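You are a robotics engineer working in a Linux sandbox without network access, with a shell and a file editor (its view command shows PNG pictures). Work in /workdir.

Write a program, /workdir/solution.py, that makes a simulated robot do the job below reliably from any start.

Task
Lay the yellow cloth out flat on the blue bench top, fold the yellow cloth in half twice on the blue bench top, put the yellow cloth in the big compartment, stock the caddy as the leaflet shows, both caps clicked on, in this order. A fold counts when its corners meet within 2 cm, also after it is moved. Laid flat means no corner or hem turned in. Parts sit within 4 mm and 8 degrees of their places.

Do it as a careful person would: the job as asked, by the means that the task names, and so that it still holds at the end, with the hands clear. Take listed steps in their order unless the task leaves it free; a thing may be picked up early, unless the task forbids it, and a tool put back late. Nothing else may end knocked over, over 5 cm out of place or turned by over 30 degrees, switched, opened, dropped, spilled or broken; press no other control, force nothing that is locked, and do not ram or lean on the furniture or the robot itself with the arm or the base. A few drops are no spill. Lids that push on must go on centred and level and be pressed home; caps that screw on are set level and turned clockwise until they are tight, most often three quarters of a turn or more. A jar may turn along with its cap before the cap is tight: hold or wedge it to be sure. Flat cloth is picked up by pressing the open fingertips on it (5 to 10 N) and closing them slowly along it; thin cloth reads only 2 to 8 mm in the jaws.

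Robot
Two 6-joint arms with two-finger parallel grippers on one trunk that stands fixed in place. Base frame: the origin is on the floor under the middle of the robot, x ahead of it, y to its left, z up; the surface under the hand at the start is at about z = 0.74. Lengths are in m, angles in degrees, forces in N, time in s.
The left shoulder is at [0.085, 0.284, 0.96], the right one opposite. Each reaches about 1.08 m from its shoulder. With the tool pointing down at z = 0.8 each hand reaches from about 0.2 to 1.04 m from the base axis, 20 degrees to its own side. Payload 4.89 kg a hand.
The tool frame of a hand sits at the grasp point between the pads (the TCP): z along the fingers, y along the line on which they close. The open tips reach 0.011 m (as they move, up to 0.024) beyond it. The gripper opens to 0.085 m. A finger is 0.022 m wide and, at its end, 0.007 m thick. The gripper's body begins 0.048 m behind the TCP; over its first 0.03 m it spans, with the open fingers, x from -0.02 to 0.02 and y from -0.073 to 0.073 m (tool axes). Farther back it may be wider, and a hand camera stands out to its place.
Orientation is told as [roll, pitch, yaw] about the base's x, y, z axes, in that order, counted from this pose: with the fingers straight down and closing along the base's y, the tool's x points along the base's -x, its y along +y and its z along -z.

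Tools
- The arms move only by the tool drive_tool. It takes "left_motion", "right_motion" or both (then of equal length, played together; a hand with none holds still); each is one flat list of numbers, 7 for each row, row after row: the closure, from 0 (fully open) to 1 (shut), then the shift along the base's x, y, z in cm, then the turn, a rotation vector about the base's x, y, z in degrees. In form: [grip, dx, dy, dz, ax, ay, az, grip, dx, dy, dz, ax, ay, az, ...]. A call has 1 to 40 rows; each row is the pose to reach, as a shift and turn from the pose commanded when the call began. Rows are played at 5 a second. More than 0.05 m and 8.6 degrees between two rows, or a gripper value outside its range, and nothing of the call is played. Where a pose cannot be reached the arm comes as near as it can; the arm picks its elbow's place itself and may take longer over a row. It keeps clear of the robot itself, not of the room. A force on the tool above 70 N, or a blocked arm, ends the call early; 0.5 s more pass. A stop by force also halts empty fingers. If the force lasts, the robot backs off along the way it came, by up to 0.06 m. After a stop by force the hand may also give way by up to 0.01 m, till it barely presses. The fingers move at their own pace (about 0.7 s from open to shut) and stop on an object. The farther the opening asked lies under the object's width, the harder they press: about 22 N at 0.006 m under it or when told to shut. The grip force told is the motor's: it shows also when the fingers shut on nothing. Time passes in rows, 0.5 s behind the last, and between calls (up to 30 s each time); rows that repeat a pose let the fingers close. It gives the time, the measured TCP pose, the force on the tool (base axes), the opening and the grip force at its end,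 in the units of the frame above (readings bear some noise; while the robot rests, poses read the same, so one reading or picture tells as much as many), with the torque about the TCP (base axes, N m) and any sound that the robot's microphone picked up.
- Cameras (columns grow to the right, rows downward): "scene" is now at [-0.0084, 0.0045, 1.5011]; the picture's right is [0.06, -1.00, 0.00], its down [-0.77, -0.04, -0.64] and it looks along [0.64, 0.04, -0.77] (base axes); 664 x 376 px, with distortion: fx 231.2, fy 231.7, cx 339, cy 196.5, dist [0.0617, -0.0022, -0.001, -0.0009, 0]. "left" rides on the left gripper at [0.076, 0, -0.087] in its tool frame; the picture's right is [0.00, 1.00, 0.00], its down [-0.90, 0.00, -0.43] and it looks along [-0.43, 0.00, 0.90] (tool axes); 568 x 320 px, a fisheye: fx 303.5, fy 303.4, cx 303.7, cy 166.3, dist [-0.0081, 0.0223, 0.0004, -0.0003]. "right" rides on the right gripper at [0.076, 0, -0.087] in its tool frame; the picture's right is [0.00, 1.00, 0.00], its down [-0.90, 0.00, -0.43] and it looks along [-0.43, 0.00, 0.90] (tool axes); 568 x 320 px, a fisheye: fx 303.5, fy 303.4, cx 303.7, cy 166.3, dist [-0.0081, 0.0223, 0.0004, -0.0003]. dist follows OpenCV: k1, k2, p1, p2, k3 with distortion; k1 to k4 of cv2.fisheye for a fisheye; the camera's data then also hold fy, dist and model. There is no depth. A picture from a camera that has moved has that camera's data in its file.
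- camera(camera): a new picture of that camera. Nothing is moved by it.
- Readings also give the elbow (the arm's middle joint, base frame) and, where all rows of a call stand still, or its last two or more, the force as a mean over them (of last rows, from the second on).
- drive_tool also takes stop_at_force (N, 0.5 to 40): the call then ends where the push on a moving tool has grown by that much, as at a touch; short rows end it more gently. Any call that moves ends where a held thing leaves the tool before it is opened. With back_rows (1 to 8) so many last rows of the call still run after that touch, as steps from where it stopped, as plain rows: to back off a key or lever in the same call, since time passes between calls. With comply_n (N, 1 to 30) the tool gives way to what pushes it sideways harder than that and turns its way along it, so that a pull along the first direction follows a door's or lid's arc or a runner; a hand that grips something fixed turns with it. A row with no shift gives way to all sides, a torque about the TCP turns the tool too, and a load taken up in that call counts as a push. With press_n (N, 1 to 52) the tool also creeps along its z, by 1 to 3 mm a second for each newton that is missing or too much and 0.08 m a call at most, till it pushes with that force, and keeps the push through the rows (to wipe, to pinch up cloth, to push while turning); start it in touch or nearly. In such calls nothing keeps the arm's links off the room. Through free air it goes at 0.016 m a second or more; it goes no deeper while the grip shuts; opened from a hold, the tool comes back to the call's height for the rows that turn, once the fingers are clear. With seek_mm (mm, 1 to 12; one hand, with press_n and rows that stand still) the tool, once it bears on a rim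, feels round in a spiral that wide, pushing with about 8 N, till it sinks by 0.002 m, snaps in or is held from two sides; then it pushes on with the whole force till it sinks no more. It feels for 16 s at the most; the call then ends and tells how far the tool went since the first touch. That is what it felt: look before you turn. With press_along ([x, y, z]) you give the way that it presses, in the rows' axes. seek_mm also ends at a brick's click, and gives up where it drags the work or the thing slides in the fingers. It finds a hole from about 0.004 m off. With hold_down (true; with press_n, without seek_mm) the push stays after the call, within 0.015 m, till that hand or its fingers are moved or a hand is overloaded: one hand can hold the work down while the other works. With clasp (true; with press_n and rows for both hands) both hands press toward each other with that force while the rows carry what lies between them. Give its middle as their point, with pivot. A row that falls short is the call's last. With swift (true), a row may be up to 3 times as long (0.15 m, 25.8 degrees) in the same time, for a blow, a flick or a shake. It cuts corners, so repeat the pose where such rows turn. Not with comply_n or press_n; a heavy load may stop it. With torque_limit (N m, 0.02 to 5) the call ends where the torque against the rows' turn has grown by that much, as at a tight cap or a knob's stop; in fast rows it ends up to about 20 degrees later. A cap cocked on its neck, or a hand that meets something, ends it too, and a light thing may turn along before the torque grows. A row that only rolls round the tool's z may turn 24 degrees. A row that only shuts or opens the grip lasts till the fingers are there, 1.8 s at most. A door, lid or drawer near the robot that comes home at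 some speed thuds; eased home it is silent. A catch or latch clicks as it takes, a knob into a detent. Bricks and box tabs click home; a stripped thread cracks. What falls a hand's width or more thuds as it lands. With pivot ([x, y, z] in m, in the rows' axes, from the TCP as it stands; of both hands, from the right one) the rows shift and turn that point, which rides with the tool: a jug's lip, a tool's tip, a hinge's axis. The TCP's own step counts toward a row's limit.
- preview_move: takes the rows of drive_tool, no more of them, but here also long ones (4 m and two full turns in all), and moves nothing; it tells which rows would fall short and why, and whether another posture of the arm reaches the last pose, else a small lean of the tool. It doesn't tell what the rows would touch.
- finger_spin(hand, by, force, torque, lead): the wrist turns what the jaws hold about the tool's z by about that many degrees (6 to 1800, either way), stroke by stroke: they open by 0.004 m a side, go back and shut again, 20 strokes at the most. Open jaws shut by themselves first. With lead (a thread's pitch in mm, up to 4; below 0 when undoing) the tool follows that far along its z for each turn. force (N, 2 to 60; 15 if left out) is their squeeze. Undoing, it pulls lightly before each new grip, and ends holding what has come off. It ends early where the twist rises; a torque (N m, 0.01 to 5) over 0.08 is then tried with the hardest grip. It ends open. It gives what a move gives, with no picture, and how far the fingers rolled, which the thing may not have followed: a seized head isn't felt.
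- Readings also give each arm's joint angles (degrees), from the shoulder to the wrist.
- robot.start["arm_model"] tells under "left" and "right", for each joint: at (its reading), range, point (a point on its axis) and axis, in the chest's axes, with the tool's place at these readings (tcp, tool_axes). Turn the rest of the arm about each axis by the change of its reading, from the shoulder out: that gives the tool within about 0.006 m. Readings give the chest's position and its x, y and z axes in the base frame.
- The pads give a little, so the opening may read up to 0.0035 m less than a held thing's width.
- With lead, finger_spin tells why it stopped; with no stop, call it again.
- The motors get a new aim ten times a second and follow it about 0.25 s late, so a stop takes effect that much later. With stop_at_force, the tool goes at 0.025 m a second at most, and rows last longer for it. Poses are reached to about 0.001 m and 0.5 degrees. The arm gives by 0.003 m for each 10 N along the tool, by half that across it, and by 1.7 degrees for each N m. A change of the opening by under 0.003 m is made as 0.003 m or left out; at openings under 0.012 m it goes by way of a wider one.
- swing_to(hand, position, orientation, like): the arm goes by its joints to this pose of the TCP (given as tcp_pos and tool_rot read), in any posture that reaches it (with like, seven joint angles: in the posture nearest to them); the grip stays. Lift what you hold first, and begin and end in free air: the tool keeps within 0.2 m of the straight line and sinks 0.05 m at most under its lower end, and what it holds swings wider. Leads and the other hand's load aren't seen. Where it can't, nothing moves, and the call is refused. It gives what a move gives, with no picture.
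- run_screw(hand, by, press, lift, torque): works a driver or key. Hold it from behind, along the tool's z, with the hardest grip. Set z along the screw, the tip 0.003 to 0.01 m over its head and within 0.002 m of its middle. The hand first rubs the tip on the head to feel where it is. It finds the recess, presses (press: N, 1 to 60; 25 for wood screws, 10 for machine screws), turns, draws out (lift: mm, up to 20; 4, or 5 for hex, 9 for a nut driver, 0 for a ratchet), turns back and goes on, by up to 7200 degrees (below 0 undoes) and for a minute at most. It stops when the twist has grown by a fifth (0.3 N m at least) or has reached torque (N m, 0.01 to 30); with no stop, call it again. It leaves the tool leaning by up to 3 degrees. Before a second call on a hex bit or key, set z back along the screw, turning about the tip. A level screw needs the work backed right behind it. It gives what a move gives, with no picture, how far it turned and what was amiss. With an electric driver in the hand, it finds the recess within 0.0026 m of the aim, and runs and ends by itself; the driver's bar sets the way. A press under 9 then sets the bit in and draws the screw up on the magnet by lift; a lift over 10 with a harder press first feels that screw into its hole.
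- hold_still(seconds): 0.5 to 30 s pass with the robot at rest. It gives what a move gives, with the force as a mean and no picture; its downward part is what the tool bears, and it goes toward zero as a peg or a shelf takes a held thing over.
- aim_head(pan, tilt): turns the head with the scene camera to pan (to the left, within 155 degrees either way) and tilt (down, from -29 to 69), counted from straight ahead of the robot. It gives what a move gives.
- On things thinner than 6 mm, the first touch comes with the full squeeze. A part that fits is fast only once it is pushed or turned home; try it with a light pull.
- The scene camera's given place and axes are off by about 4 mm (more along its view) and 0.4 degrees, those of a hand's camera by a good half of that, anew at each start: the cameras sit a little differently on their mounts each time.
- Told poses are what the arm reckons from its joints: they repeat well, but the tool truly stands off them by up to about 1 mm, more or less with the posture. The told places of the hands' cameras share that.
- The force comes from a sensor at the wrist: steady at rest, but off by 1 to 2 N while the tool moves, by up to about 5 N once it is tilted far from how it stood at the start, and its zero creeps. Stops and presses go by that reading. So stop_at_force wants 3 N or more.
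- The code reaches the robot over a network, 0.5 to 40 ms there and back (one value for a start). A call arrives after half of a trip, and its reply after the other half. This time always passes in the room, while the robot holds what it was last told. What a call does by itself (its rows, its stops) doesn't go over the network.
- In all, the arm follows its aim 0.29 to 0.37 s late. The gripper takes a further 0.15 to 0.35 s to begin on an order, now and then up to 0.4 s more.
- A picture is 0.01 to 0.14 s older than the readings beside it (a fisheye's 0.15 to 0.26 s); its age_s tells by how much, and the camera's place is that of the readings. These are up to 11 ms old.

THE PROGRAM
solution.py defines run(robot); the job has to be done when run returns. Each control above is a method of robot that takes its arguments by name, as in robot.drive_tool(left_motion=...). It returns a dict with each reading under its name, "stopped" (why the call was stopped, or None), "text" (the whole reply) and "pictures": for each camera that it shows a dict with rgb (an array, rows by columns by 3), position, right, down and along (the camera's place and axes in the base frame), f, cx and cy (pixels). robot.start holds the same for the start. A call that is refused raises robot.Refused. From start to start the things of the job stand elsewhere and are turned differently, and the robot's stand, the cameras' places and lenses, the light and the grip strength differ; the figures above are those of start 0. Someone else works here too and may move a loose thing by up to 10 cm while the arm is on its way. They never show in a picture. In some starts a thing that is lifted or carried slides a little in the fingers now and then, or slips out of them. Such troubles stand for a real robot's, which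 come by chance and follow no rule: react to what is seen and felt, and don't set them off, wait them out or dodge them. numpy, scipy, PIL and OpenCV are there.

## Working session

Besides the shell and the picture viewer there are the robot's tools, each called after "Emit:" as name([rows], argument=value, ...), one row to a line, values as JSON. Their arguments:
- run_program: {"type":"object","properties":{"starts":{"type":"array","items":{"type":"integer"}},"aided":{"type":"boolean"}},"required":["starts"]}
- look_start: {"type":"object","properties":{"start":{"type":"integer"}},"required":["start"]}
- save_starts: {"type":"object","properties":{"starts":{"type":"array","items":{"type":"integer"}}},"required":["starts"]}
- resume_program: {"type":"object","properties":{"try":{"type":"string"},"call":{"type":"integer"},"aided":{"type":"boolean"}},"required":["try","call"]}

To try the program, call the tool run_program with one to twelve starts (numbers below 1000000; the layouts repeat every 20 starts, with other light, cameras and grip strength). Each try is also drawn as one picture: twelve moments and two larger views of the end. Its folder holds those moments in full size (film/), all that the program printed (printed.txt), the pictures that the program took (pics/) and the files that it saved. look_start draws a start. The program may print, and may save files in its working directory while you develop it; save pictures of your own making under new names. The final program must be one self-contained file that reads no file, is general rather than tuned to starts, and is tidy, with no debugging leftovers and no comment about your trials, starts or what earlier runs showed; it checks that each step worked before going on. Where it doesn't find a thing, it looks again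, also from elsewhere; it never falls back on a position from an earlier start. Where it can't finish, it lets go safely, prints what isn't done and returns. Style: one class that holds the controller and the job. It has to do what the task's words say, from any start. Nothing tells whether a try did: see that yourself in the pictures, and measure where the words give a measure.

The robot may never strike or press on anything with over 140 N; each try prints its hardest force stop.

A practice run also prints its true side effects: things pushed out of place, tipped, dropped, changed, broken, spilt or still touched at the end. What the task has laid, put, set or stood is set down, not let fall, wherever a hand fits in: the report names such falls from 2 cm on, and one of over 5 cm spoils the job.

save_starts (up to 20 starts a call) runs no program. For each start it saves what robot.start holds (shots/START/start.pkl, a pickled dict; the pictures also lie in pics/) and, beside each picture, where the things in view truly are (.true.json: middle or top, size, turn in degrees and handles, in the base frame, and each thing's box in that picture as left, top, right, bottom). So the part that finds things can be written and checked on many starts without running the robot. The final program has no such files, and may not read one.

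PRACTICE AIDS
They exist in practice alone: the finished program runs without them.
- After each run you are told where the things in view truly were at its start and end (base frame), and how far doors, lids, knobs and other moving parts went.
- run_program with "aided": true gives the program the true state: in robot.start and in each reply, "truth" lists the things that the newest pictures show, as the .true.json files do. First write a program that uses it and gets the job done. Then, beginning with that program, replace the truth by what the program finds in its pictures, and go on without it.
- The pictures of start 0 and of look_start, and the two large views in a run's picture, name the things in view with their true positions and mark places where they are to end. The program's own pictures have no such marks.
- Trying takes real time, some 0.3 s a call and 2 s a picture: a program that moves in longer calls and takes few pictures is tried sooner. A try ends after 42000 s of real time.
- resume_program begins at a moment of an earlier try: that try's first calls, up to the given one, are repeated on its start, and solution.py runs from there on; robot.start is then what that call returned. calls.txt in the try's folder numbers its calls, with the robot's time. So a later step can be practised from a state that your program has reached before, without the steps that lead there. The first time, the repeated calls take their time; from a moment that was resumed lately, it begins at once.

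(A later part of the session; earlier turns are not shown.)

```bash
cd /workdir && cat src/50_cloth.py
```

```text
    # ------------------------------------------------------------ looking at the cloth

    def spot_cloth(self, view):
        """The cloth's middle and breadth, roughly, in one picture."""
        mask = cloth_mask(from_above(view, self.free_grid, BENCH_Z + 0.005), self.free_grid.step)
        if mask.sum() * self.free_grid.step ** 2 < 0.003:
            return None
        points = self.free_grid.xy[mask]
        return (points.min(0) + points.max(0)) / 2, float(np.ptp(points, axis=0).max())

    def search_cloth(self):
        """Look for the cloth with the head, then with each hand."""
        self.park(*HANDS)
        found = self.spot_cloth(self.look("scene"))
        for hand, x in itertools.product(HANDS[::-1], (0.45, 0.7)):
            found = found or self.spot_cloth(self.view_from(hand, np.array([x, 0.25 * SIDE[hand]]), 0.4))
        return found

    def view_cloth(self, aside):
        """A picture from straight above, a little to one side, with the left hand out of the way."""
        centre, breadth = self.cloth_at
        height = float(np.clip(1.6 * breadth, 0.33, 0.5))
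        rot = leaned(yawed(-90), way(90), CAMERA_TILT)
        pos = xyz(centre + height * np.array([aside, -0.21]), BENCH_Z + height) - rot.apply(CAMERA_AT)
        goals = {"right": (pos, within_reach("right", pos, rot), 0.0)}
        if self.pos["left"][1] < centre[1] + 0.35:
            goals["left"] = np.array([0.45, centre[1] + 0.45, 1.05]), yawed(0), 0.0
        self.travel(goals, 0.9)
        return self.look("right")

    def survey_cloth(self):
        """The cloth as two pictures show it; looks again from elsewhere if it isn't where it was left."""
        for _ in range(4):
            self.cloth_at = self.cloth_at or self.search_cloth()
            if self.cloth_at is None:
                return None
            first, (centre, breadth) = self.view_cloth(-0.16), self.cloth_at
            self.cloth_at = self.spot_cloth(first)
            if self.cloth_at and abs(self.cloth_at[0][1] - centre[1]) + (self.cloth_at[1] - breadth) / 2 < 0.045:
                cloth = see_cloth([first, self.view_cloth(0.16)], self.cloth_at[0])
                if cloth:
                    return cloth
        return None

    def choose_zone(self):
        """The middle of a free piece of bench, near the robot, to lay the cloth on."""
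        grid = self.free_grid
        self.free = ndimage.binary_closing(self.free, iterations=3)
        for pose in self.parts.values():
            self.free &= np.linalg.norm(grid.xy - pose[0][:2], axis=-1) > 0.04
        overhung = self.free | np.roll(self.free, -round(0.03 / grid.step), 0)
        margin = ndimage.distance_transform_cdt(np.pad(overhung, 1))[1:-1, 1:-1] * grid.step - CLOTH / 2
        worth = np.minimum(margin, 0.085) - 0.25 * np.linalg.norm(grid.xy, axis=-1)
        best = np.unravel_index(np.argmax(worth), grid.shape)
        self.zone = grid.xy[best]
        self.bench_edge = grid.xy[np.flatnonzero(~self.free[:best[0], best[1]]).max(initial=0), best[1], 0] + 0.014
        return margin[best] > 0

    # ------------------------------------------------------------ handling the cloth

    def tip_of(self, hand):
        return self.pos[hand] - TIP * self.rot[hand].apply(UP)

    def has_cloth(self, hand):
        return self.grip[hand] == 1.0 and self.gap(hand) > 0.0007

    def pinch_turns(self, grasps, turn=0.0, upright=None):
        """For {hand: (spot, closing direction, opening)}, rotations that keep the hands clear, also after a turn."""
        obstacles, choices = self.obstacles(), {}
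        for hand, (spot, closing, opening) in grasps.items():
            tip, choices[hand] = xyz(spot, self.floor_at(spot) + 0.004), []
            near = obstacles[np.linalg.norm(obstacles[:, :2] - spot, axis=1) < 0.25]
            for flip, pitch in itertools.product((-90, 90), (0, -6, 6, -12, 12, -20, 20)):
                wanted = yawed(heading(closing) + flip) * pitched(pitch)
                pos, rot = tips_at(hand, tip, wanted)
                wrist = wrap(heading(closing) + flip - arm_heading(hand, pos))
                cost = (pitch / 25) ** 2 + abs(pitch) / 15 * (hand == upright) + math.degrees((rot * wanted.inv()).magnitude()) / 8 + abs(wrist) / 1000
                if max(abs(wrist), abs(wrist + turn)) < 150 and (
                        len(near) == 0 or hand_clearance(near, pos, rot, opening) > 0.006):
                    choices[hand].append((cost, pos, rot, opening))
        best = (3.0, None)
        for chosen in itertools.product(*choices.values()):
            cost = sum(choice[0] for choice in chosen)
            if len(chosen) == 2 and cost < best[0]:
                room = min(hand_clearance(hand_points(*a[1:], 4), *b[1:]) for a, b in (chosen, chosen[::-1]))
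                cost += 40 * max(0.038 - room, 0) + 3 * (room < 0.015)
            if cost < best[0]:
                best = cost, {hand: choice[2] for hand, choice in zip(grasps, chosen)}
        return best[1]

    def pinch_pose(self, grasp, rot, up, layers, gap=None):
        """The pose of a hand over its grasp. At a side of several layers it leans, so that the outer finger
        sweeps the bench while the inner one stays where it pins them."""
        spot, outward, opening = grasp
        floor, gap = self.floor_at(spot) + up, gap or opening
        if not layers:
            return xyz(spot, floor) + TIP * rot.apply(UP), rot
        lean = leaned(yawed(0), -outward, math.degrees(math.atan2(layers * (CLOTH_THICK + 0.0003), opening)))
        pin = xyz(spot - outward * opening / 2, floor + layers * CLOTH_THICK)
        return pin + lean.apply(xyz(outward * gap / 2, 0) + tip_reach(gap) * rot.apply(UP)), lean * rot

    def closing_rows(self, hand, grasp, rot, layers, slide):
        """Rows that shut a hand from where it stands: step by step on several layers, else after a slide."""
        opening = grasp[2]
        if not layers:
            steps = [(opening, share) for share in ((0, 0, 0, 0.5, 1, 1) if slide.any() else (0, 0))] + [(0, 1)] * 2
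            return [(closure(gap), self.pos[hand] + share * slide, rot) for gap, share in steps]
        gaps = np.linspace(opening, 0.0145, math.floor((opening - 0.0145) / 0.0032) + 1)
        asked = [opening] * 2 + list(np.repeat(gaps[1:], 2)) + [0] * 4
        reached = [opening] * 2 + list(np.linspace(opening, gaps[-1], 2 * len(gaps) - 1)) + [0.01, 0.006, 0.006]
        return [(closure(ask), *self.pinch_pose(grasp, rot, 0, layers, gap)) for ask, gap in zip(asked, reached)]

    def pinch(self, grasps, rots, unmoved=None, gather=0.0, layers=0):
        """Press the open hands on the cloth, slide them together by a length, shut them and lift them a little.

        With a survey given, the hands shut only if the cloth still lies as surveyed."""
        middle = np.mean([spot for spot, _, _ in grasps.values()], 0)

        def station(hands, up, opening=True):
            return {hand: (*self.pinch_pose(grasps[hand], rots[hand], up, layers), closure(grasps[hand][2]) if opening else None)
                    for hand in hands}

        if not self.travel(station(grasps, 0.05), 0.9):
            return False
        empty = list(grasps)
        for attempt in range(2):
            self.follow(station(empty, 0.015), step=0.02)
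            if not self.follow(station(empty, 0.0025 if layers else 0.004), step=0.005):
                break
            if unmoved and not attempt and any(has_moved(unmoved, self.look(hand), grasps[hand][0]) for hand in empty):
                break
            self.drive({hand: self.closing_rows(hand, grasps[hand], rots[hand], layers, xyz(gather * unit(middle - grasps[hand][0]), 0))
                        for hand in empty}, press_n=7 + 2 * attempt, press_along=[0, 0, -1])
            self.follow({hand: (self.tip_of(hand) + 0.025 * UP + TIP * rots[hand].apply(UP), rots[hand]) for hand in empty},
                        step=0.012)
            empty = [hand for hand in grasps if not self.has_cloth(hand)]
            if not empty:
                return True
            self.follow(station(empty, 0.025))
        self.follow(station(grasps, 0.01, opening=False), step=0.012)
        self.let_go(grasps)
        return False

    def let_go(self, hands, opening=0.04, onward=(0, 0)):
        """Open the hands and lift them clear; cloth that is still held up is first brought down on the free bench."""
        tips = {hand: self.tip_of(hand) for hand in hands}
        if any(self.has_cloth(hand) and (tip[2] > BENCH_Z + 0.04 or tip[0] < self.bench_edge + 0.03) for hand, tip in tips.items()):
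            shift = xyz(self.zone - np.mean(list(tips.values()), 0)[:2], 0)
            self.carry(*({hand: tips_at(hand, xyz(tip + share * shift, max(tip[2], 0.9)), self.rot[hand])
                          for hand, tip in tips.items()} for share in (0, 1)))
            self.carry({hand: tips_at(hand, xyz(self.tip_of(hand), BENCH_Z + 0.015), self.rot[hand]) for hand in hands})
        self.follow({hand: (None, None, closure(opening)) for hand in hands})
        self.follow(*({hand: (self.pos[hand] + xyz(onward, up),) for hand in hands} for up in (0.01, 0.06)), step=0.015)

    def carry(self, *stations, step=0.03):
        """Follow stations with the cloth; if a hand loses it on the way, go on with the other."""
        for station in [None] + [stations[-1]] * 2:
            if self.follow(*(stations if station is None else [station]), step=step):
                return True
            if max(np.linalg.norm(self.force(hand)) for hand in stations[0]) > 15:
                break
        return False

    def swing_cloth(self, middle, line, height):
        """Lift the held cloth and take both hands, as one, to a middle, with the left toward a heading."""
        tips, rots = {hand: self.tip_of(hand) for hand in HANDS}, dict(self.rot)
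        start = (tips["left"] + tips["right"]) / 2
        turn = wrap(line - heading(tips["left"] - tips["right"]))
        stations = []
        for share in np.linspace(0, 1, 5):
            z = min(height, start[2] + 0.13 + 1.5 * share * (height - start[2]))
            centre, rot = xyz(start + share * (xyz(middle, 0) - start), z), yawed(share * turn)
            stations.append({hand: tips_at(hand, centre + xyz(rot.apply(tips[hand] - start), 0), rot * rots[hand])
                             for hand in HANDS})
        return self.carry(*stations), {hand: yawed(turn) * rots[hand] for hand in HANDS}

    def pull_taut(self):
        """Draw the hands apart till the cloth between them is straight."""
        line = unit(self.tip_of("left") - self.tip_of("right"))
        more = line * (0.37 - dist(self.tip_of("left"), self.tip_of("right"))) / 2
        self.follow({hand: (self.pos[hand] + SIDE[hand] * more,) for hand in HANDS}, step=0.0013, stop_at_force=3)
        tension = max((self.force("right") - self.force("left")) @ line / 2, 0)
        self.follow({hand: (self.pos[hand] - SIDE[hand] * line * (0.001 + 0.0005 * tension),) for hand in HANDS})

    def lay_down(self, ends, rots, forward, path, floor=BENCH_Z):
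        """Lower the hanging cloth while drawing it forward, so that it trails flat behind the hands."""
        stations = [{hand: tips_at(hand, xyz(end - back * forward, floor + up), leaned(rots[hand], -forward, lean))
                     for hand, end in ends.items()} for back, up, lean in path]
        return self.carry(stations[0]) and self.carry(*stations[1:], step=0.02 if path[0][1] > 0.25 else 0.012)

    def over_edge(self, end):
        """Where the cloth waits, still over the bench, before it is drawn over the near edge to a place."""
        return np.array([self.bench_edge + 0.12, end[1]])

    def edge_path(self, end, height):
        """The way out past the bench's near edge, down, and on to a place; the edge smooths what trails over it."""
        back = end[0] - self.bench_edge
        return (back + 0.055, height, 10), (back + 0.055, 0.04, 30), (back, 0.018, 30), (back - 0.15, 0.015, 0), (0, 0.013, 0)

    def pair_ends(self, middle, line):
        half = way(line) * dist(self.tip_of("left")[:2], self.tip_of("right")[:2]) / 2
        return {hand: middle + SIDE[hand] * half for hand in HANDS}

    # ------------------------------------------------------------ laying the cloth flat

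    def point_grasp(self, cloth, corner):
        """A pinch across a pointed place, short of its tip, where both fingers find cloth."""
        closing = across(corner.inward)
        for depth in np.arange(0.016 + 0.014 * (corner.odds > 0.2), 0.045, 0.002):
            spot = corner.at + depth * corner.inward
            if read_map(cloth.grid, cloth.mask, [spot + 0.024 * closing, spot - 0.024 * closing]).min() > 0.5:
                return spot, closing, 0.045
        return corner.at + 0.028 * corner.inward, closing, 0.06

    def hem_grasp(self, cloth, corner, other, outward):
        """A pinch across a straight piece of hem, near a corner but clear of its tip; None if there is no such piece."""
        line = unit(other - corner)
        along, out = (cloth.edge - corner) @ line, (cloth.edge - corner) @ outward
        for inset in np.arange(0.03, 0.075, 0.006):
            hem = out[(np.abs(out) < 0.04) & (np.abs(along - inset) < 0.011)]
            if len(hem) and np.ptp(hem) < 0.006:
                return corner + inset * line + (hem.max() - 0.015) * outward, outward, 0.04
        return None

    def holds(self, cloth, tried):
        """Ways to hold the cloth with both hands: their worth, the grasps, the side's outward direction, if it is a hem."""
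        sides = []
        if cloth.quad and cloth.spread > 0.72:
            ends = [SimpleNamespace(at=at, odds=max(corner.odds * (dist(corner.at, at) < 0.015) for corner in cloth.corners))
                    for at in cloth.quad.corners]
            sides = [(ends[k], ends[(k + step) % 4], True) for k in range(4) for step in (1, -1)]
        for a, b, is_side in sides + [(a, b, False) for a, b in itertools.permutations(cloth.corners, 2)]:
            apart, hem, line = dist(a.at, b.at), runs_along(cloth, a.at, b.at), unit(a.at - b.at)
            if apart < 0.14 or line @ [-0.18, 1] <= 0:
                continue
            outward = across(line) * np.sign(across(line) @ (a.at - cloth.centre))
            worth = (a.odds + 0.06 + 0.3 * is_side) * (b.odds + 0.06 + 0.3 * is_side) * (1 + 2 * hem ** 2)
            worth *= 0.15 + math.exp(-((CLOTH - apart) / 0.05) ** 2) if cloth.spread > 0.6 else min(apart, 0.24)
            worth *= (0.05 if apart > 1.05 * CLOTH else 1) * (1 + 0.3 * line[1])
            worth *= 4 ** -(hem * outward @ self.laid_toward)
            worth *= 0.4 ** sum(dist(corner.at, spot) < 0.04 for corner in (a, b) for spot in tried)
            grasps = [self.hem_grasp(cloth, one.at, other.at, outward) for one, other in ((a, b), (b, a))]
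            true_hem = hem > 0.9 and abs(apart / CLOTH - 0.97) < 0.06 and min(a.odds, b.odds) > 0.15
            if all(grasps) and (true_hem or is_side and hem > 0.7 and 0.8 < apart / CLOTH < 1.06):
                yield worth * (10 if cloth.spread > 0.72 else 1.5), grasps, outward, True
            elif not is_side:
                yield worth, [self.point_grasp(cloth, corner) for corner in (a, b)], outward, False

    def choose_hold(self, cloth, tried):
        """The best hold within reach: grasps, rotations, which way to lay the cloth the same side up, and if it is a hem."""
        for _, (left, right), outward, by_hem in sorted(self.holds(cloth, tried), key=lambda hold: -hold[0])[:10]:
            grasps, turn = {"left": left, "right": right}, wrap(90 - heading(left[0] - right[0]))
            on_bench = read_map(self.free_grid, self.free, [left[0], right[0]]).min() > 0.5
            rots = on_bench and self.pinch_turns(grasps, turn)
            if rots:
                return grasps, rots, way(0 if way(heading(outward) + turn)[0] > 0 else 180), by_hem
        return None

    def iron_hem(self, forward):
        """Stroke out the hem that the hands have just let go of."""
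        starts = {hand: xyz(self.tip_of(hand)[:2] + 0.008 * forward, BENCH_Z) for hand in HANDS}
        rots = dict(self.rot)
        self.follow(*({hand: (*tips_at(hand, starts[hand] + up * UP, rots[hand]), 1.0) for hand in HANDS}
                      for up in (0.04, 0.03, 0.004)), step=0.012)
        stroke = {hand: xyz(forward + [0, 0.1 * SIDE[hand]], 0) for hand in HANDS}
        self.drive({hand: [(1.0, self.pos[hand] + length * stroke[hand], self.rot[hand])
                           for length in (0, 0, 0, 0, 0.01, 0.02, 0.03, 0.042)] for hand in HANDS},
                   press_n=4, press_along=[0, 0, -1])
        self.follow({hand: (self.pos[hand] + 0.06 * UP,) for hand in HANDS}, step=0.02)

    def spread_out(self, forward, by_hem):
        """Hang the pinched cloth between the hands and lay it on the free piece of bench, the held side leading."""
        path = LAY_BY_HEM if by_hem else LAY_BY_POINTS
        back, up, _ = path[0]
        end = self.zone + forward * (CLOTH / 2 - HEM_BITE)
        lifted, rots = self.swing_cloth(self.over_edge(end) if forward[0] > 0 else end - back * forward, 90, BENCH_Z + up)
        if lifted and all(map(self.has_cloth, HANDS)):
            self.pull_taut()
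        if forward[0] > 0:
            held = all(map(self.has_cloth, HANDS))
            path = self.edge_path(end, up) + path[-1:] if held else ((end[0] - self.over_edge(end)[0], up, 0),) + path[-2:]
        laid = lifted and self.lay_down(self.pair_ends(end, 90), rots, forward, path)
        self.let_go(HANDS, 0.045)
        if laid and by_hem:
            self.iron_hem(forward)
        self.cloth_at, self.laid_toward = (self.zone, CLOTH + 0.03), forward

    def shake_out(self, cloth, tried):
        """Lift the cloth by one place with one hand and draw it out on the free piece of bench."""
        corners = sorted(cloth.corners, key=lambda corner: sum(dist(corner.at, spot) < 0.04 for spot in tried) - corner.odds)
        for corner in corners:
            hand = "right" if corner.at[1] < self.zone[1] + 0.3 else "left"
            grasps = {hand: self.point_grasp(cloth, corner)}
            rots = self.pinch_turns(grasps)
            if rots:
                break
        else:
            return
        tried.append(corner.at)
        if self.pinch(grasps, rots):
            self.carry({hand: tips_at(hand, xyz(self.tip_of(hand), BENCH_Z + 0.46), rots[hand])})
            self.lay_down({hand: self.zone - [0.13, 0]}, rots, way(180), LAY_BY_ONE_POINT)
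            self.let_go([hand])
            self.cloth_at, self.laid_toward = (self.zone + [0.05, 0], 0.4), np.zeros(2)
            tried.clear()

    def lay_flat(self):
        """Spread the cloth again and again till it lies flat; gives its survey."""
        tried, widest, stalls, ironed = [], 0.0, 0, 0
        for _ in range(LAYS):
            cloth = self.survey_cloth()
            if cloth is None or (self.zone is None and not self.choose_zone()):
                return None
            if is_flat(cloth, max(ironed - 1, 0)):
                return cloth
            stalls = 0 if cloth.spread > min(widest + 0.06, 0.65) else stalls + 1
            widest = max(widest, cloth.spread)
            plan = self.choose_hold(cloth, tried) if stalls < 3 else None
            if plan is None:
                self.shake_out(cloth, tried)
                widest, stalls = 0.0, 0
            elif self.pinch(*plan[:2], gather=0.0 if plan[3] else 0.012):
                self.spread_out(*plan[2:])
                ironed += plan[3]
                tried.clear()
            else:
                tried += [spot for spot, _, _ in plan[0].values()]
        return None

    # ------------------------------------------------------------ folding and stowing the cloth

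    def draw_over_edge(self, end, length):
        """Let the held cloth hang by its length before the bench's near edge, and draw it on to a place; gives the hands'
        places and rotations there, or None."""
        lifted, rots = self.swing_cloth(self.over_edge(end), 90, BENCH_Z + length + 0.03)
        ends = self.pair_ends(end, 90)
        drawn = lifted and all(map(self.has_cloth, HANDS)) and self.lay_down(ends, rots, way(0), self.edge_path(end, length + 0.03))
        return (ends, rots) if drawn else None

    def fold_once(self, cloth):
        """Lift the cloth by the middles of its left and right side, and draw it on so that the halves lie on each other."""
        corners = corners_from(cloth, way(90))
        middles = corners[:2].mean(0), corners[2:].mean(0)
        line = unit(middles[0] - middles[1])
        grasps = {hand: (middle - SIDE[hand] * 0.015 * line + 0.001 * across(line), across(line), 0.045)
                  for hand, middle in zip(HANDS, middles)}
        rots = self.pinch_turns(grasps, wrap(90 - heading(line)))
        if rots and self.pinch(grasps, rots, cloth):
            end = np.array([max(self.bench_edge + 0.2, 0.53), self.zone[1]])
            self.draw_over_edge(end, CLOTH / 2)
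            self.let_go(HANDS, 0.026, (0.025, 0))
            self.cloth_at = end - [0.06, 0], CLOTH

    def take_by_hem(self, cloth, facing, layers, line_then):
        """Pinch all layers at both ends of the side that faces a direction; later the hands are to stand along a heading."""
        left, right, *opposite = corners_from(cloth, facing)
        frame = np.r_[np.mean(opposite, 0), heading(left + right - np.sum(opposite, 0))]
        along, aside = seen_from(frame, cloth.edge).T
        tracks = {hand: seen_from(frame, corner)[1] + SIDE[hand] * 0.018 for hand, corner in zip(HANDS, (left, right))}
        length = max(along[np.abs(aside - track) < 0.012].max() for track in tracks.values())
        grasps = {hand: (placed(frame, (length + HEM_OPENING / 2 - HEM_BITE, track)), way(frame[2]), HEM_OPENING)
                  for hand, track in tracks.items()}
        rots = self.pinch_turns(grasps, wrap(line_then - heading(left - right)), upright="right")
        return bool(rots) and self.pinch(grasps, rots, cloth, layers=layers)

    def fold_again(self, cloth):
        """Draw the halved cloth on by its left end, then take that end back and lay it on the other one."""
        if self.take_by_hem(cloth, way(90), 2, 90):
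            end = np.array([max(self.bench_edge + 0.32, 0.67), self.zone[1]])
            drawn = self.draw_over_edge(end, CLOTH - HEM_BITE)
            if drawn:
                self.lay_down(*drawn, way(0), LAY_BACK)
            self.let_go(HANDS, 0.03, (-0.012, 0))
            self.cloth_at = end - [0.19, 0], 0.2

    def stow(self, cloth):
        """Draw the folded cloth by its outer fold over the caddy's wall into the big compartment.

        It is never hung up, for its inner layers would slide out."""
        corners = corners_from(cloth, way(0))
        frame = np.r_[corners.mean(0), heading(corners[:2].sum(0) - corners[2:].sum(0))]
        along, aside = seen_from(frame, cloth.edge).T
        start = placed(frame, (along[np.abs(aside) < 0.012].max() + FOLD_OPENING / 2 - FOLD_BITE, 0))
        grasps, lead = {"left": (start, way(frame[2]), FOLD_OPENING)}, across(self.far_side())
        rots = self.pinch_turns(grasps, wrap(heading(lead) - frame[2]), upright="left")
        self.park("right")
        if not (rots and self.pinch(grasps, rots, cloth, layers=4)):
            return
        wall, middle = self.caddy[:2] - CADDY_HALF[0] * lead, placed(self.caddy, COMPARTMENT_AT)
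        bend = bezier(start, start + 0.16 * way(frame[2]), wall - 0.16 * lead, wall - 0.03 * lead)
        heights = np.interp(np.linalg.norm(bend - wall, axis=1), (0.05, 0.13), (CADDY_RIM + 0.035, BENCH_Z + 0.022))
        tips = [*np.c_[bend, heights], xyz(wall + 0.05 * lead, CADDY_RIM + 0.03), xyz(middle - 0.03 * lead, CADDY_RIM + 0.015),
                xyz(middle + 0.04 * lead, CADDY_FLOOR + 0.018), xyz(middle + 0.062 * lead, CADDY_FLOOR + 0.01)]
        turns = [yawed(min(heading(b - a), heading(lead)) - frame[2]) for a, b in zip(bend, bend[1:])]
        turns += [yawed(heading(lead) - frame[2])] * 5
        self.carry(*({"left": tips_at("left", tip, turn * rots["left"])} for tip, turn in zip(tips[1:], turns[1:])), step=0.012)
        self.let_go(["left"], 0.024)
        self.cloth_at = middle, 0.2

    def is_stowed(self, cloth):
        return np.abs(seen_from(self.caddy, cloth.edge) - COMPARTMENT_AT).max() < COMPARTMENT_HALF + 0.008

    def work_on(self, cloth, step, was_ready, is_done):
        """Do a step on the cloth, again if it left the cloth as it was; gives the survey that shows it done, or None."""
        for _ in range(4):
            step(cloth)
            cloth = self.survey_cloth()
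            if cloth and is_done(cloth):
                return cloth
            if not (cloth and was_ready(cloth)):
                break
        return None

    def put_cloth_away(self):
        """Lay the cloth flat, fold it twice and stow it, from the beginning again if a fold fails; tells if it is done."""
        stages = ((self.fold_once, lambda cloth: is_flat(cloth, LAYS), is_halved), (self.fold_again, is_halved, is_quartered),
                  (self.stow, is_quartered, self.is_stowed))
        for _ in range(3):
            cloth = self.lay_flat()
            if cloth is None:
                break
            for stage in stages:
                cloth = cloth and self.work_on(cloth, *stage)
            if cloth:
                return True
        return False
```

```bash
cd /workdir && cat src/60_stock.py src/80_job.py src/90_main.py
```

```text
    # ------------------------------------------------------------ looking at the caddy and the parts

    def empty_holes(self):
        return [name for name in HOLES if name not in self.stocked]

    def view_from(self, hand, spot, height, yaw=0.0):
        """A picture with the hand upright, so high over the bench that a spot shows above the fingertips."""
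        pos = xyz(spot + way(yaw) * (0.076 - 0.17 * (height + 0.087)), BENCH_Z + height)
        self.travel({hand: (pos, within_reach(hand, pos, yawed(yaw)), 0.0)}, 0.94)
        return self.look(hand)

    def find_caddy(self):
        """Look for the caddy with the head, then with the left hand, and measure it from close by."""
        spots = [(x, y) for x in (0.55, 0.75) for y in (0.15, 0.4, -0.1)]
        rough = self.caddy if self.caddy is not None else spot_caddy(self.look("scene"), (0.65, 0.1), (0.35, 0.6))
        for spot in ([] if rough is None else [placed(rough, INSERT_AT)]) + spots:
            view = self.view_from("left", np.array(spot), 0.3)
            rough = spot_caddy(view, spot, 0.25)
            if rough is None:
                continue
            view = self.view_from("left", placed(rough, INSERT_AT), 0.22)
            frame, _, share = fit_caddy([view], rough, self.empty_holes(), 0.008)
            if share > 0.4:
                self.caddy = frame
                return True
        return False

    def calibrate(self, hand):
        """Learn how a hand's camera sits, from pictures of the insert's holes at several heights and yaws."""
        views = [self.view_from(hand, placed(self.caddy, INSERT_AT), *stand) for stand in CALIBRATION_STANDS[hand]]
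        frame, trim, share = fit_caddy(views, self.caddy, self.empty_holes(), 0.008, calibrate=True)
        if share > 0.6:
            self.trim[hand] = self.trim[hand] + trim
            if hand == "left":
                self.caddy = frame
                self.white = np.median([insert_colour(trimmed(view, trim), frame) for view in views], 0)
        return share > 0.6

    def far_side(self):
        """The direction across the caddy that leads away from the robot."""
        side = way(self.caddy[2] + 90)
        return side * np.sign(side @ self.caddy[:2])

    def floor_at(self, spot):
        """The height of what a part would stand on."""
        for frame, middle, half, z in ((self.caddy, INSERT_AT, INSERT_HALF, INSERT_TOP),
                                       (self.caddy, (0, 0), CADDY_HALF, CADDY_FLOOR + 0.008),
                                       (self.tray, (0, 0), TRAY_HALF, TRAY_FLOOR)):
            if frame is not None and (np.abs(seen_from(frame, spot) - middle) < half).all():
                return z
        return BENCH_Z

    def locate(self, name, views, grid):
        """The likeliest pose of a part that doesn't clash with the others, and its likeness."""
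        part = PARTS[name]

        def fits(height, count, fit):
            spots = colour_peaks(views, part.colour, grid, TRAY_FLOOR + height, radius_at(part, part.mark), count)
            found = [fit(spot, self.floor_at(spot)) for spot in spots]
            return [(pose, score) for pose, score in found if not any(
                dist(middle_of(part, pose)[:2], middle_of(PARTS[other], known)[:2]) < 0.4 * (part.width + PARTS[other].width)
                for other, known in self.parts.items())]

        found = fits(part.mark, 8, lambda spot, z: settle(views, part, (xyz(spot, z), UP), 0.004 + part.width / 3))
        best = max([score for _, score in found], default=0)
        if best < (0.65 if name in CAP_SEATS else 0.42):
            lying = fits(part.width / 2, 4, lambda spot, z: settle_lying(views, part, spot, z))
            found += [(pose, score) for pose, score in lying if score > 0.42]
        return max(found, key=lambda fit: fit[1], default=(None, 0))

    def find_parts(self, names):
        """Look along the front of the caddy for these parts, then round it; tells if all were found."""
        far, middle = self.far_side(), self.caddy[:2]
        front = middle - 0.19 * far
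        rounds = [[(front + across(far) * aside - far * back, height) for aside, back, height in stands] for stands in (
            ((-0.19, 0.03, 0.24), (-0.06, 0.06, 0.24), (0.06, 0.02, 0.24), (0.19, 0.06, 0.24)),
            ((0.3, 0.04, 0.3), (0.12, 0.09, 0.2), (0.0, -0.03, 0.2), (-0.12, 0.09, 0.2), (-0.3, 0.04, 0.3)),
            ((-0.35, -0.17, 0.3), (-0.15, -0.13, 0.3), (0.0, -0.17, 0.3), (0.15, -0.13, 0.3), (0.35, -0.17, 0.3)))]
        for name in names:
            self.parts.pop(name, None)
        views = []
        for stands in rounds:
            views += [study(self.view_from("left", *stand), self.white) for stand in stands]
            if len(views) == len(stands) or self.tray is None:
                self.tray = spot_tray(views, front)
            grid = make_grid(np.mean([spot for spot, _ in stands], 0), (0.2, 0.52), 0.003)
            for name in sorted(set(names) - set(self.parts), key=lambda name: (PARTS[name].colour == "white", name)):
                pose, score = self.locate(name, views, grid)
                if score > 0.33:
                    self.parts[name] = pose
            if set(names) <= set(self.parts):
                return True
        return False

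    def measure(self, name, pose, reach, view=None, **options):
        """A part's pose in the left camera's picture, within a reach of where it should be; None if it isn't there."""
        view = view or study(self.look("left"), self.white)
        pose, score = settle([view], PARTS[name], pose, reach, **options)
        return pose if score > 0.24 else None

    def obstacles(self, *ignored):
        """Points on the parts, the tray, the caddy and the leaflet that stands behind it."""
        points = [mantle(PARTS[name], pose, np.linspace(0, PARTS[name].height, 12), 16)[0].reshape(-1, 3)
                  for name, pose in self.parts.items() if name not in ignored]
        points += [at_height(placed(self.caddy, rectangle(CADDY_HALF)), z) for z in (CADDY_RIM, CADDY_RIM - 0.015)]
        points += [at_height(placed(self.caddy, make_grid(INSERT_AT, INSERT_HALF, 0.012).xy.reshape(-1, 2)), INSERT_TOP)]
        if self.tray is not None:
            points += [at_height(placed(self.tray, rectangle(np.subtract(TRAY_HALF, wall))), TRAY_RIM) for wall in (0, 0.003)]
        far = self.far_side()
        points += [[xyz(self.caddy[:2] + far * (0.12 + 0.37 * up) + across(far) * aside, BENCH_Z + up)
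                    for up in np.arange(0.09, 0.28, 0.02) for aside in np.arange(-0.3, 0.31, 0.02)]]
        return np.vstack(points)

    # ------------------------------------------------------------ stocking the caddy

    def best_pose(self, choices, opening, floor, obstacles):
        """Of (cost, positions, rotation) for the left hand, the one that has the most room for the least cost."""
        obstacles = obstacles[np.linalg.norm(obstacles[:, :2] - choices[0][1][0][:2], axis=1) < 0.35]
        best = (-np.inf, None, None)
        for cost, places, rot in sorted(choices, key=lambda choice: choice[0]):
            if best[0] > 0.012 - cost:
                break
            room = min(hand_clearance(obstacles, pos, rot, opening) for pos in places)
            worth = min(room, 0.004) + min(room, 0.012) / 1.5 - cost
            worth -= 10 * max(floor + 0.0015 - hand_points(places[0], rot, opening)[:, 2].min(), 0)
            worth -= max(0.02 - arm_slack("left", xyz(places[-1], 0.96), rot), 0)
            best = max(best, (worth, places, rot), key=lambda choice: choice[0])
        return best[1:]

    def choose_grasp(self, name):
        """The left hand's pose for taking a part: upright from any side, or leaning over the top of a lying one."""
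        part, (foot, axis) = PARTS[name], self.parts[name]
        if axis[2] > 0.7:
            turns = [(2e-5 * abs(yaw), yawed(yaw) * pitched(part.lean)) for yaw in range(-100, 101, 10)]
        else:
            turns = [(1e-4 * (60 - lean), yawed(heading(axis)) * pitched(lean)) for lean in (60, 50, 40)]
        grip = foot + part.grip * axis
        choices = [(cost + 0.2 * abs(aside) + 0.3 * less,
                    [grip + rot.apply([aside, 0, tip_reach(part.width) - part.depth + less])], rot)
                   for cost, rot in turns for aside in (0, -0.005, 0.005)
                   for less in np.arange(0, 0.0061 if axis[2] > 0.7 else 0.0141, 0.002)]
        return self.best_pose(choices, part.width + 0.011, self.floor_at(foot[:2]), self.obstacles(name))

    def holds(self, name):
        return abs(self.gap("left") - PARTS[name].width + PARTS[name].squeeze / 2) < PARTS[name].squeeze / 2 + 0.003 and (
            self.reading["left_grasp_force"] > 2)

    def pick_up(self, name):
        """Take a part with the left hand; gives its pose in the hand's axes, or None."""
        part, opening = PARTS[name], closure(PARTS[name].width + 0.011)
        for _ in range(3):
            planned = self.parts[name]
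            (pos,), rot = self.choose_grasp(name)
            top = max(planned[0][2] + part.height * planned[1][2], planned[0][2] + part.width / 2)
            above = (top + 0.015 - hand_points(pos, rot, part.width)[:, 2].min()) * UP
            self.travel({"left": (pos + above, rot, opening)}, 0.91)
            pose = self.measure(name, planned, 0.025)
            if pose is None:
                break
            self.parts[name] = pose
            if dist(pose[0], planned[0]) > 0.005:
                continue
            pos = pos + pose[0] - planned[0]
            down = self.follow({"left": (pos + 0.9 * above,)}, {"left": (pos,)}, step=0.005, stop_at_force=6)
            close_by = self.measure(name, pose, 0.012)
            if down and close_by and dist(close_by[0], pose[0]) < 0.003:
                self.follow(*[{"left": (None, None, closure(part.width - part.squeeze))}] * 2)
                pos, rot = self.measured("left")
                if self.holds(name) and self.move("left", pos + 0.02 * UP, step=0.007) and self.holds(name):
                    return rot.inv().apply([(pose[0] + close_by[0]) / 2 - pos, pose[1]])
                self.move("left", grip=opening)
            self.move("left", pos + above, step=0.02)
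        self.parts.pop(name)
        return None

    def seat_of(self, name):
        """Where a part's foot belongs, and the height at which it meets its hole or neck."""
        if name in CAP_SEATS:
            base, seat = CAP_SEATS[name]
            return self.parts[base][0] + seat * UP, CADDY_FLOOR + PARTS[base].height
        return xyz(placed(self.caddy, HOLES[name][:2]), CADDY_FLOOR), INSERT_TOP

    def carry_over(self, name, hold, seat, rim):
        """Take the held part, upright and from the roomiest side, to where the camera sees past it to its seat."""
        choices = []
        for yaw in range(-110, 111, 10):
            rot = yawed(yaw) * pitched(-math.degrees(math.atan2(hold[1][0], hold[1][2])))
            home, sight = seat - rot.apply(hold[0]), rot.apply([0.3, 0, -1])
            above = home + (max(rim + 0.05, 0.87) - seat[2]) * UP
            camera = above + rot.apply(CAMERA_AT)
            aside = seat - camera - sight * (rim - camera[2]) / sight[2]
            choices.append((2e-5 * abs(yaw), [home, home + 0.03 * UP, above, above + xyz(aside, 0)], rot))
        places, rot = self.best_pose(choices, PARTS[name].width + 0.011, BENCH_Z,
                                     self.obstacles(name, *CAP_SEATS.get(name, ())))
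        return self.travel({"left": (places[-1], rot)}, 0.878 + places[0][2] - seat[2]) and self.holds(name)

    def take_aim(self, name, hold):
        """Measure the held part and its hole or neck in one picture; gives the hold anew, None if the seat is gone."""
        view = study(self.look("left"), self.white)
        if name in CAP_SEATS:
            base = CAP_SEATS[name][0]
            pose = self.measure(base, self.parts[base], 0.005, view, floor=INSERT_TOP)
            if pose is None:
                return None
            self.parts[base] = pose
        else:
            frame, _, share = fit_caddy([view], self.caddy, self.empty_holes(), 0.003)
            if share < 0.3:
                return None
            self.caddy = frame
        pos, rot = self.measured("left")
        pose = self.measure(name, (pos + rot.apply(hold[0]), UP), 0.006, view, directions=(rot.apply([0, 1, 0]), UP))
        return hold if pose is None else np.array([rot.inv().apply(pose[0] - pos), hold[1]])

    def lower_in(self, name, hold):
        """Lower the held part into its hole or onto its neck, feeling round if it bears on the rim."""
        seat, rim = self.seat_of(name)
        home = seat - self.rot["left"].apply(hold[0])
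        ring = [0.0013 * way(angle) for angle in range(0, 360, 60)] + [0.0026 * way(angle) for angle in range(15, 360, 30)]

        def height():
            return self.measured("left")[0][2] - home[2]

        for aside in [np.zeros(2)] + (ring if name in CAP_SEATS else []):
            goal = home + xyz(aside, 0)
            self.follow({"left": (xyz(goal, self.pos["left"][2] + 0.003),)},
                        {"left": (goal + (rim - seat[2] + 0.005) * UP,)}, step=0.015)
            self.move("left", goal - 0.004 * UP, step=0.003, stop_at_force=5)
            if name not in CAP_SEATS and height() > 0.008 and self.holds(name):
                self.press(["left"], 10, 5, seek_mm=5)
            if not self.holds(name) or height() < (0.0045 if name in CAP_SEATS else 0.008):
                return self.holds(name)
        return False

    def release(self, name):
        part = PARTS[name]
        self.move("left", grip=closure(part.width + 0.011))
        self.move("left", self.pos["left"] + (part.height - part.grip + part.depth + 0.022) * UP, step=0.015)

    def put_back(self, name, hold):
        """Stand the held part where it was taken from."""
        spot = middle_of(PARTS[name], self.parts[name])[:2]
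        foot = xyz(spot, self.floor_at(spot))
        if self.carry_over(name, hold, foot, foot[2]):
            home = foot - self.rot["left"].apply(hold[0])
            self.follow({"left": (xyz(home, self.pos["left"][2]),)}, {"left": (home + 0.03 * UP,)}, step=0.02)
            self.move("left", home - 0.006 * UP, step=0.003, stop_at_force=4)
        self.release(name)
        self.parts[name] = foot, UP

    def in_place(self, name, view=None):
        """Tells if the left camera sees a part standing where it belongs."""
        seat = self.seat_of(name)[0]
        pose = self.measure(name, (seat, UP), 0.008, view, floor=INSERT_TOP)
        if pose is None or dist(pose[0], seat) > 0.0035:
            return False
        self.parts[name] = pose
        return True

    def click_on(self, name):
        """Press on a seated cap with the shut fingertips, harder and harder, till it clicks."""
        clicks = self.clicks
        top = self.parts[name][0] + (PARTS[name].height + TIP) * UP
        self.follow({"left": (top + 0.015 * UP, yawed(yaw_of(self.rot["left"])), 1.0)}, {"left": (None, None, 1.0)})
        self.move("left", top + 0.003 * UP, step=0.004)
        for force in (10, 22, 36, 52, 52):
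            if self.clicks == clicks:
                self.press(["left"], force, 6)
        self.move("left", self.pos["left"] + 0.035 * UP, step=0.012)
        return self.clicks > clicks

    def stock(self, name):
        """Bring one part to its place in the caddy; tells if it is there, and clicked on if it is a cap."""
        if name in CAP_SEATS and CAP_SEATS[name][0] not in self.stocked:
            return False
        for _ in range(5):
            if name not in self.parts and not self.find_parts([name]):
                return False
            hold = self.pick_up(name)
            if hold is None:
                continue
            clicks, aimed = self.clicks, None
            if self.carry_over(name, hold, *self.seat_of(name)):
                aimed = self.take_aim(name, hold)
            if aimed is not None and self.lower_in(name, aimed):
                self.release(name)
                if self.in_place(name):
                    self.stocked.add(name)
                    return name not in CAP_SEATS or self.clicks > clicks or self.click_on(name)
                self.parts.pop(name)
            elif self.holds(name):
                self.put_back(name, hold)
                self.find_caddy()
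            else:
                self.release(name)
                self.parts.pop(name)
        return False

    # ------------------------------------------------------------ the job

    def park(self, *hands):
        self.travel({hand: (xyz((0.42, 0.6 * SIDE[hand]), 1.05), yawed(0), 0.0) for hand in hands}, 0.95)

    def get_ready(self):
        """Find the things of the job and calibrate the hands' cameras; tells if the caddy was measured."""
        self.cloth_at = self.search_cloth()
        if not any(self.find_caddy() and self.calibrate("left") for _ in range(3)):
            return False
        self.find_parts(list(PARTS))
        self.park("left")
        self.calibrate("right")
        return True

    def stock_caddy(self):
        """Stock the caddy in the leaflet's order; gives the names of the parts that didn't get to their places."""
        self.park("right")
        self.find_caddy()
        self.find_parts(list(PARTS))
        missing = [name for name in PARTS if not self.stock(name)]
        return missing

    def run(self):
        undone = ["finding the caddy, and all that follows"]
        try:
            if self.get_ready():
                undone = ["folding and stowing the cloth", "stocking the caddy"]
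                if self.put_cloth_away():
                    undone.pop(0)
                undone[-1:] = ["stocking the " + name for name in self.stock_caddy()]
            self.park(*HANDS)
        except self.robot.Refused as refusal:
            print("A call was refused:", refusal)
        print("Not done: " + "; ".join(undone) if undone else "The job is done.")


def run(robot):
    CaddyJob(robot).run()
```

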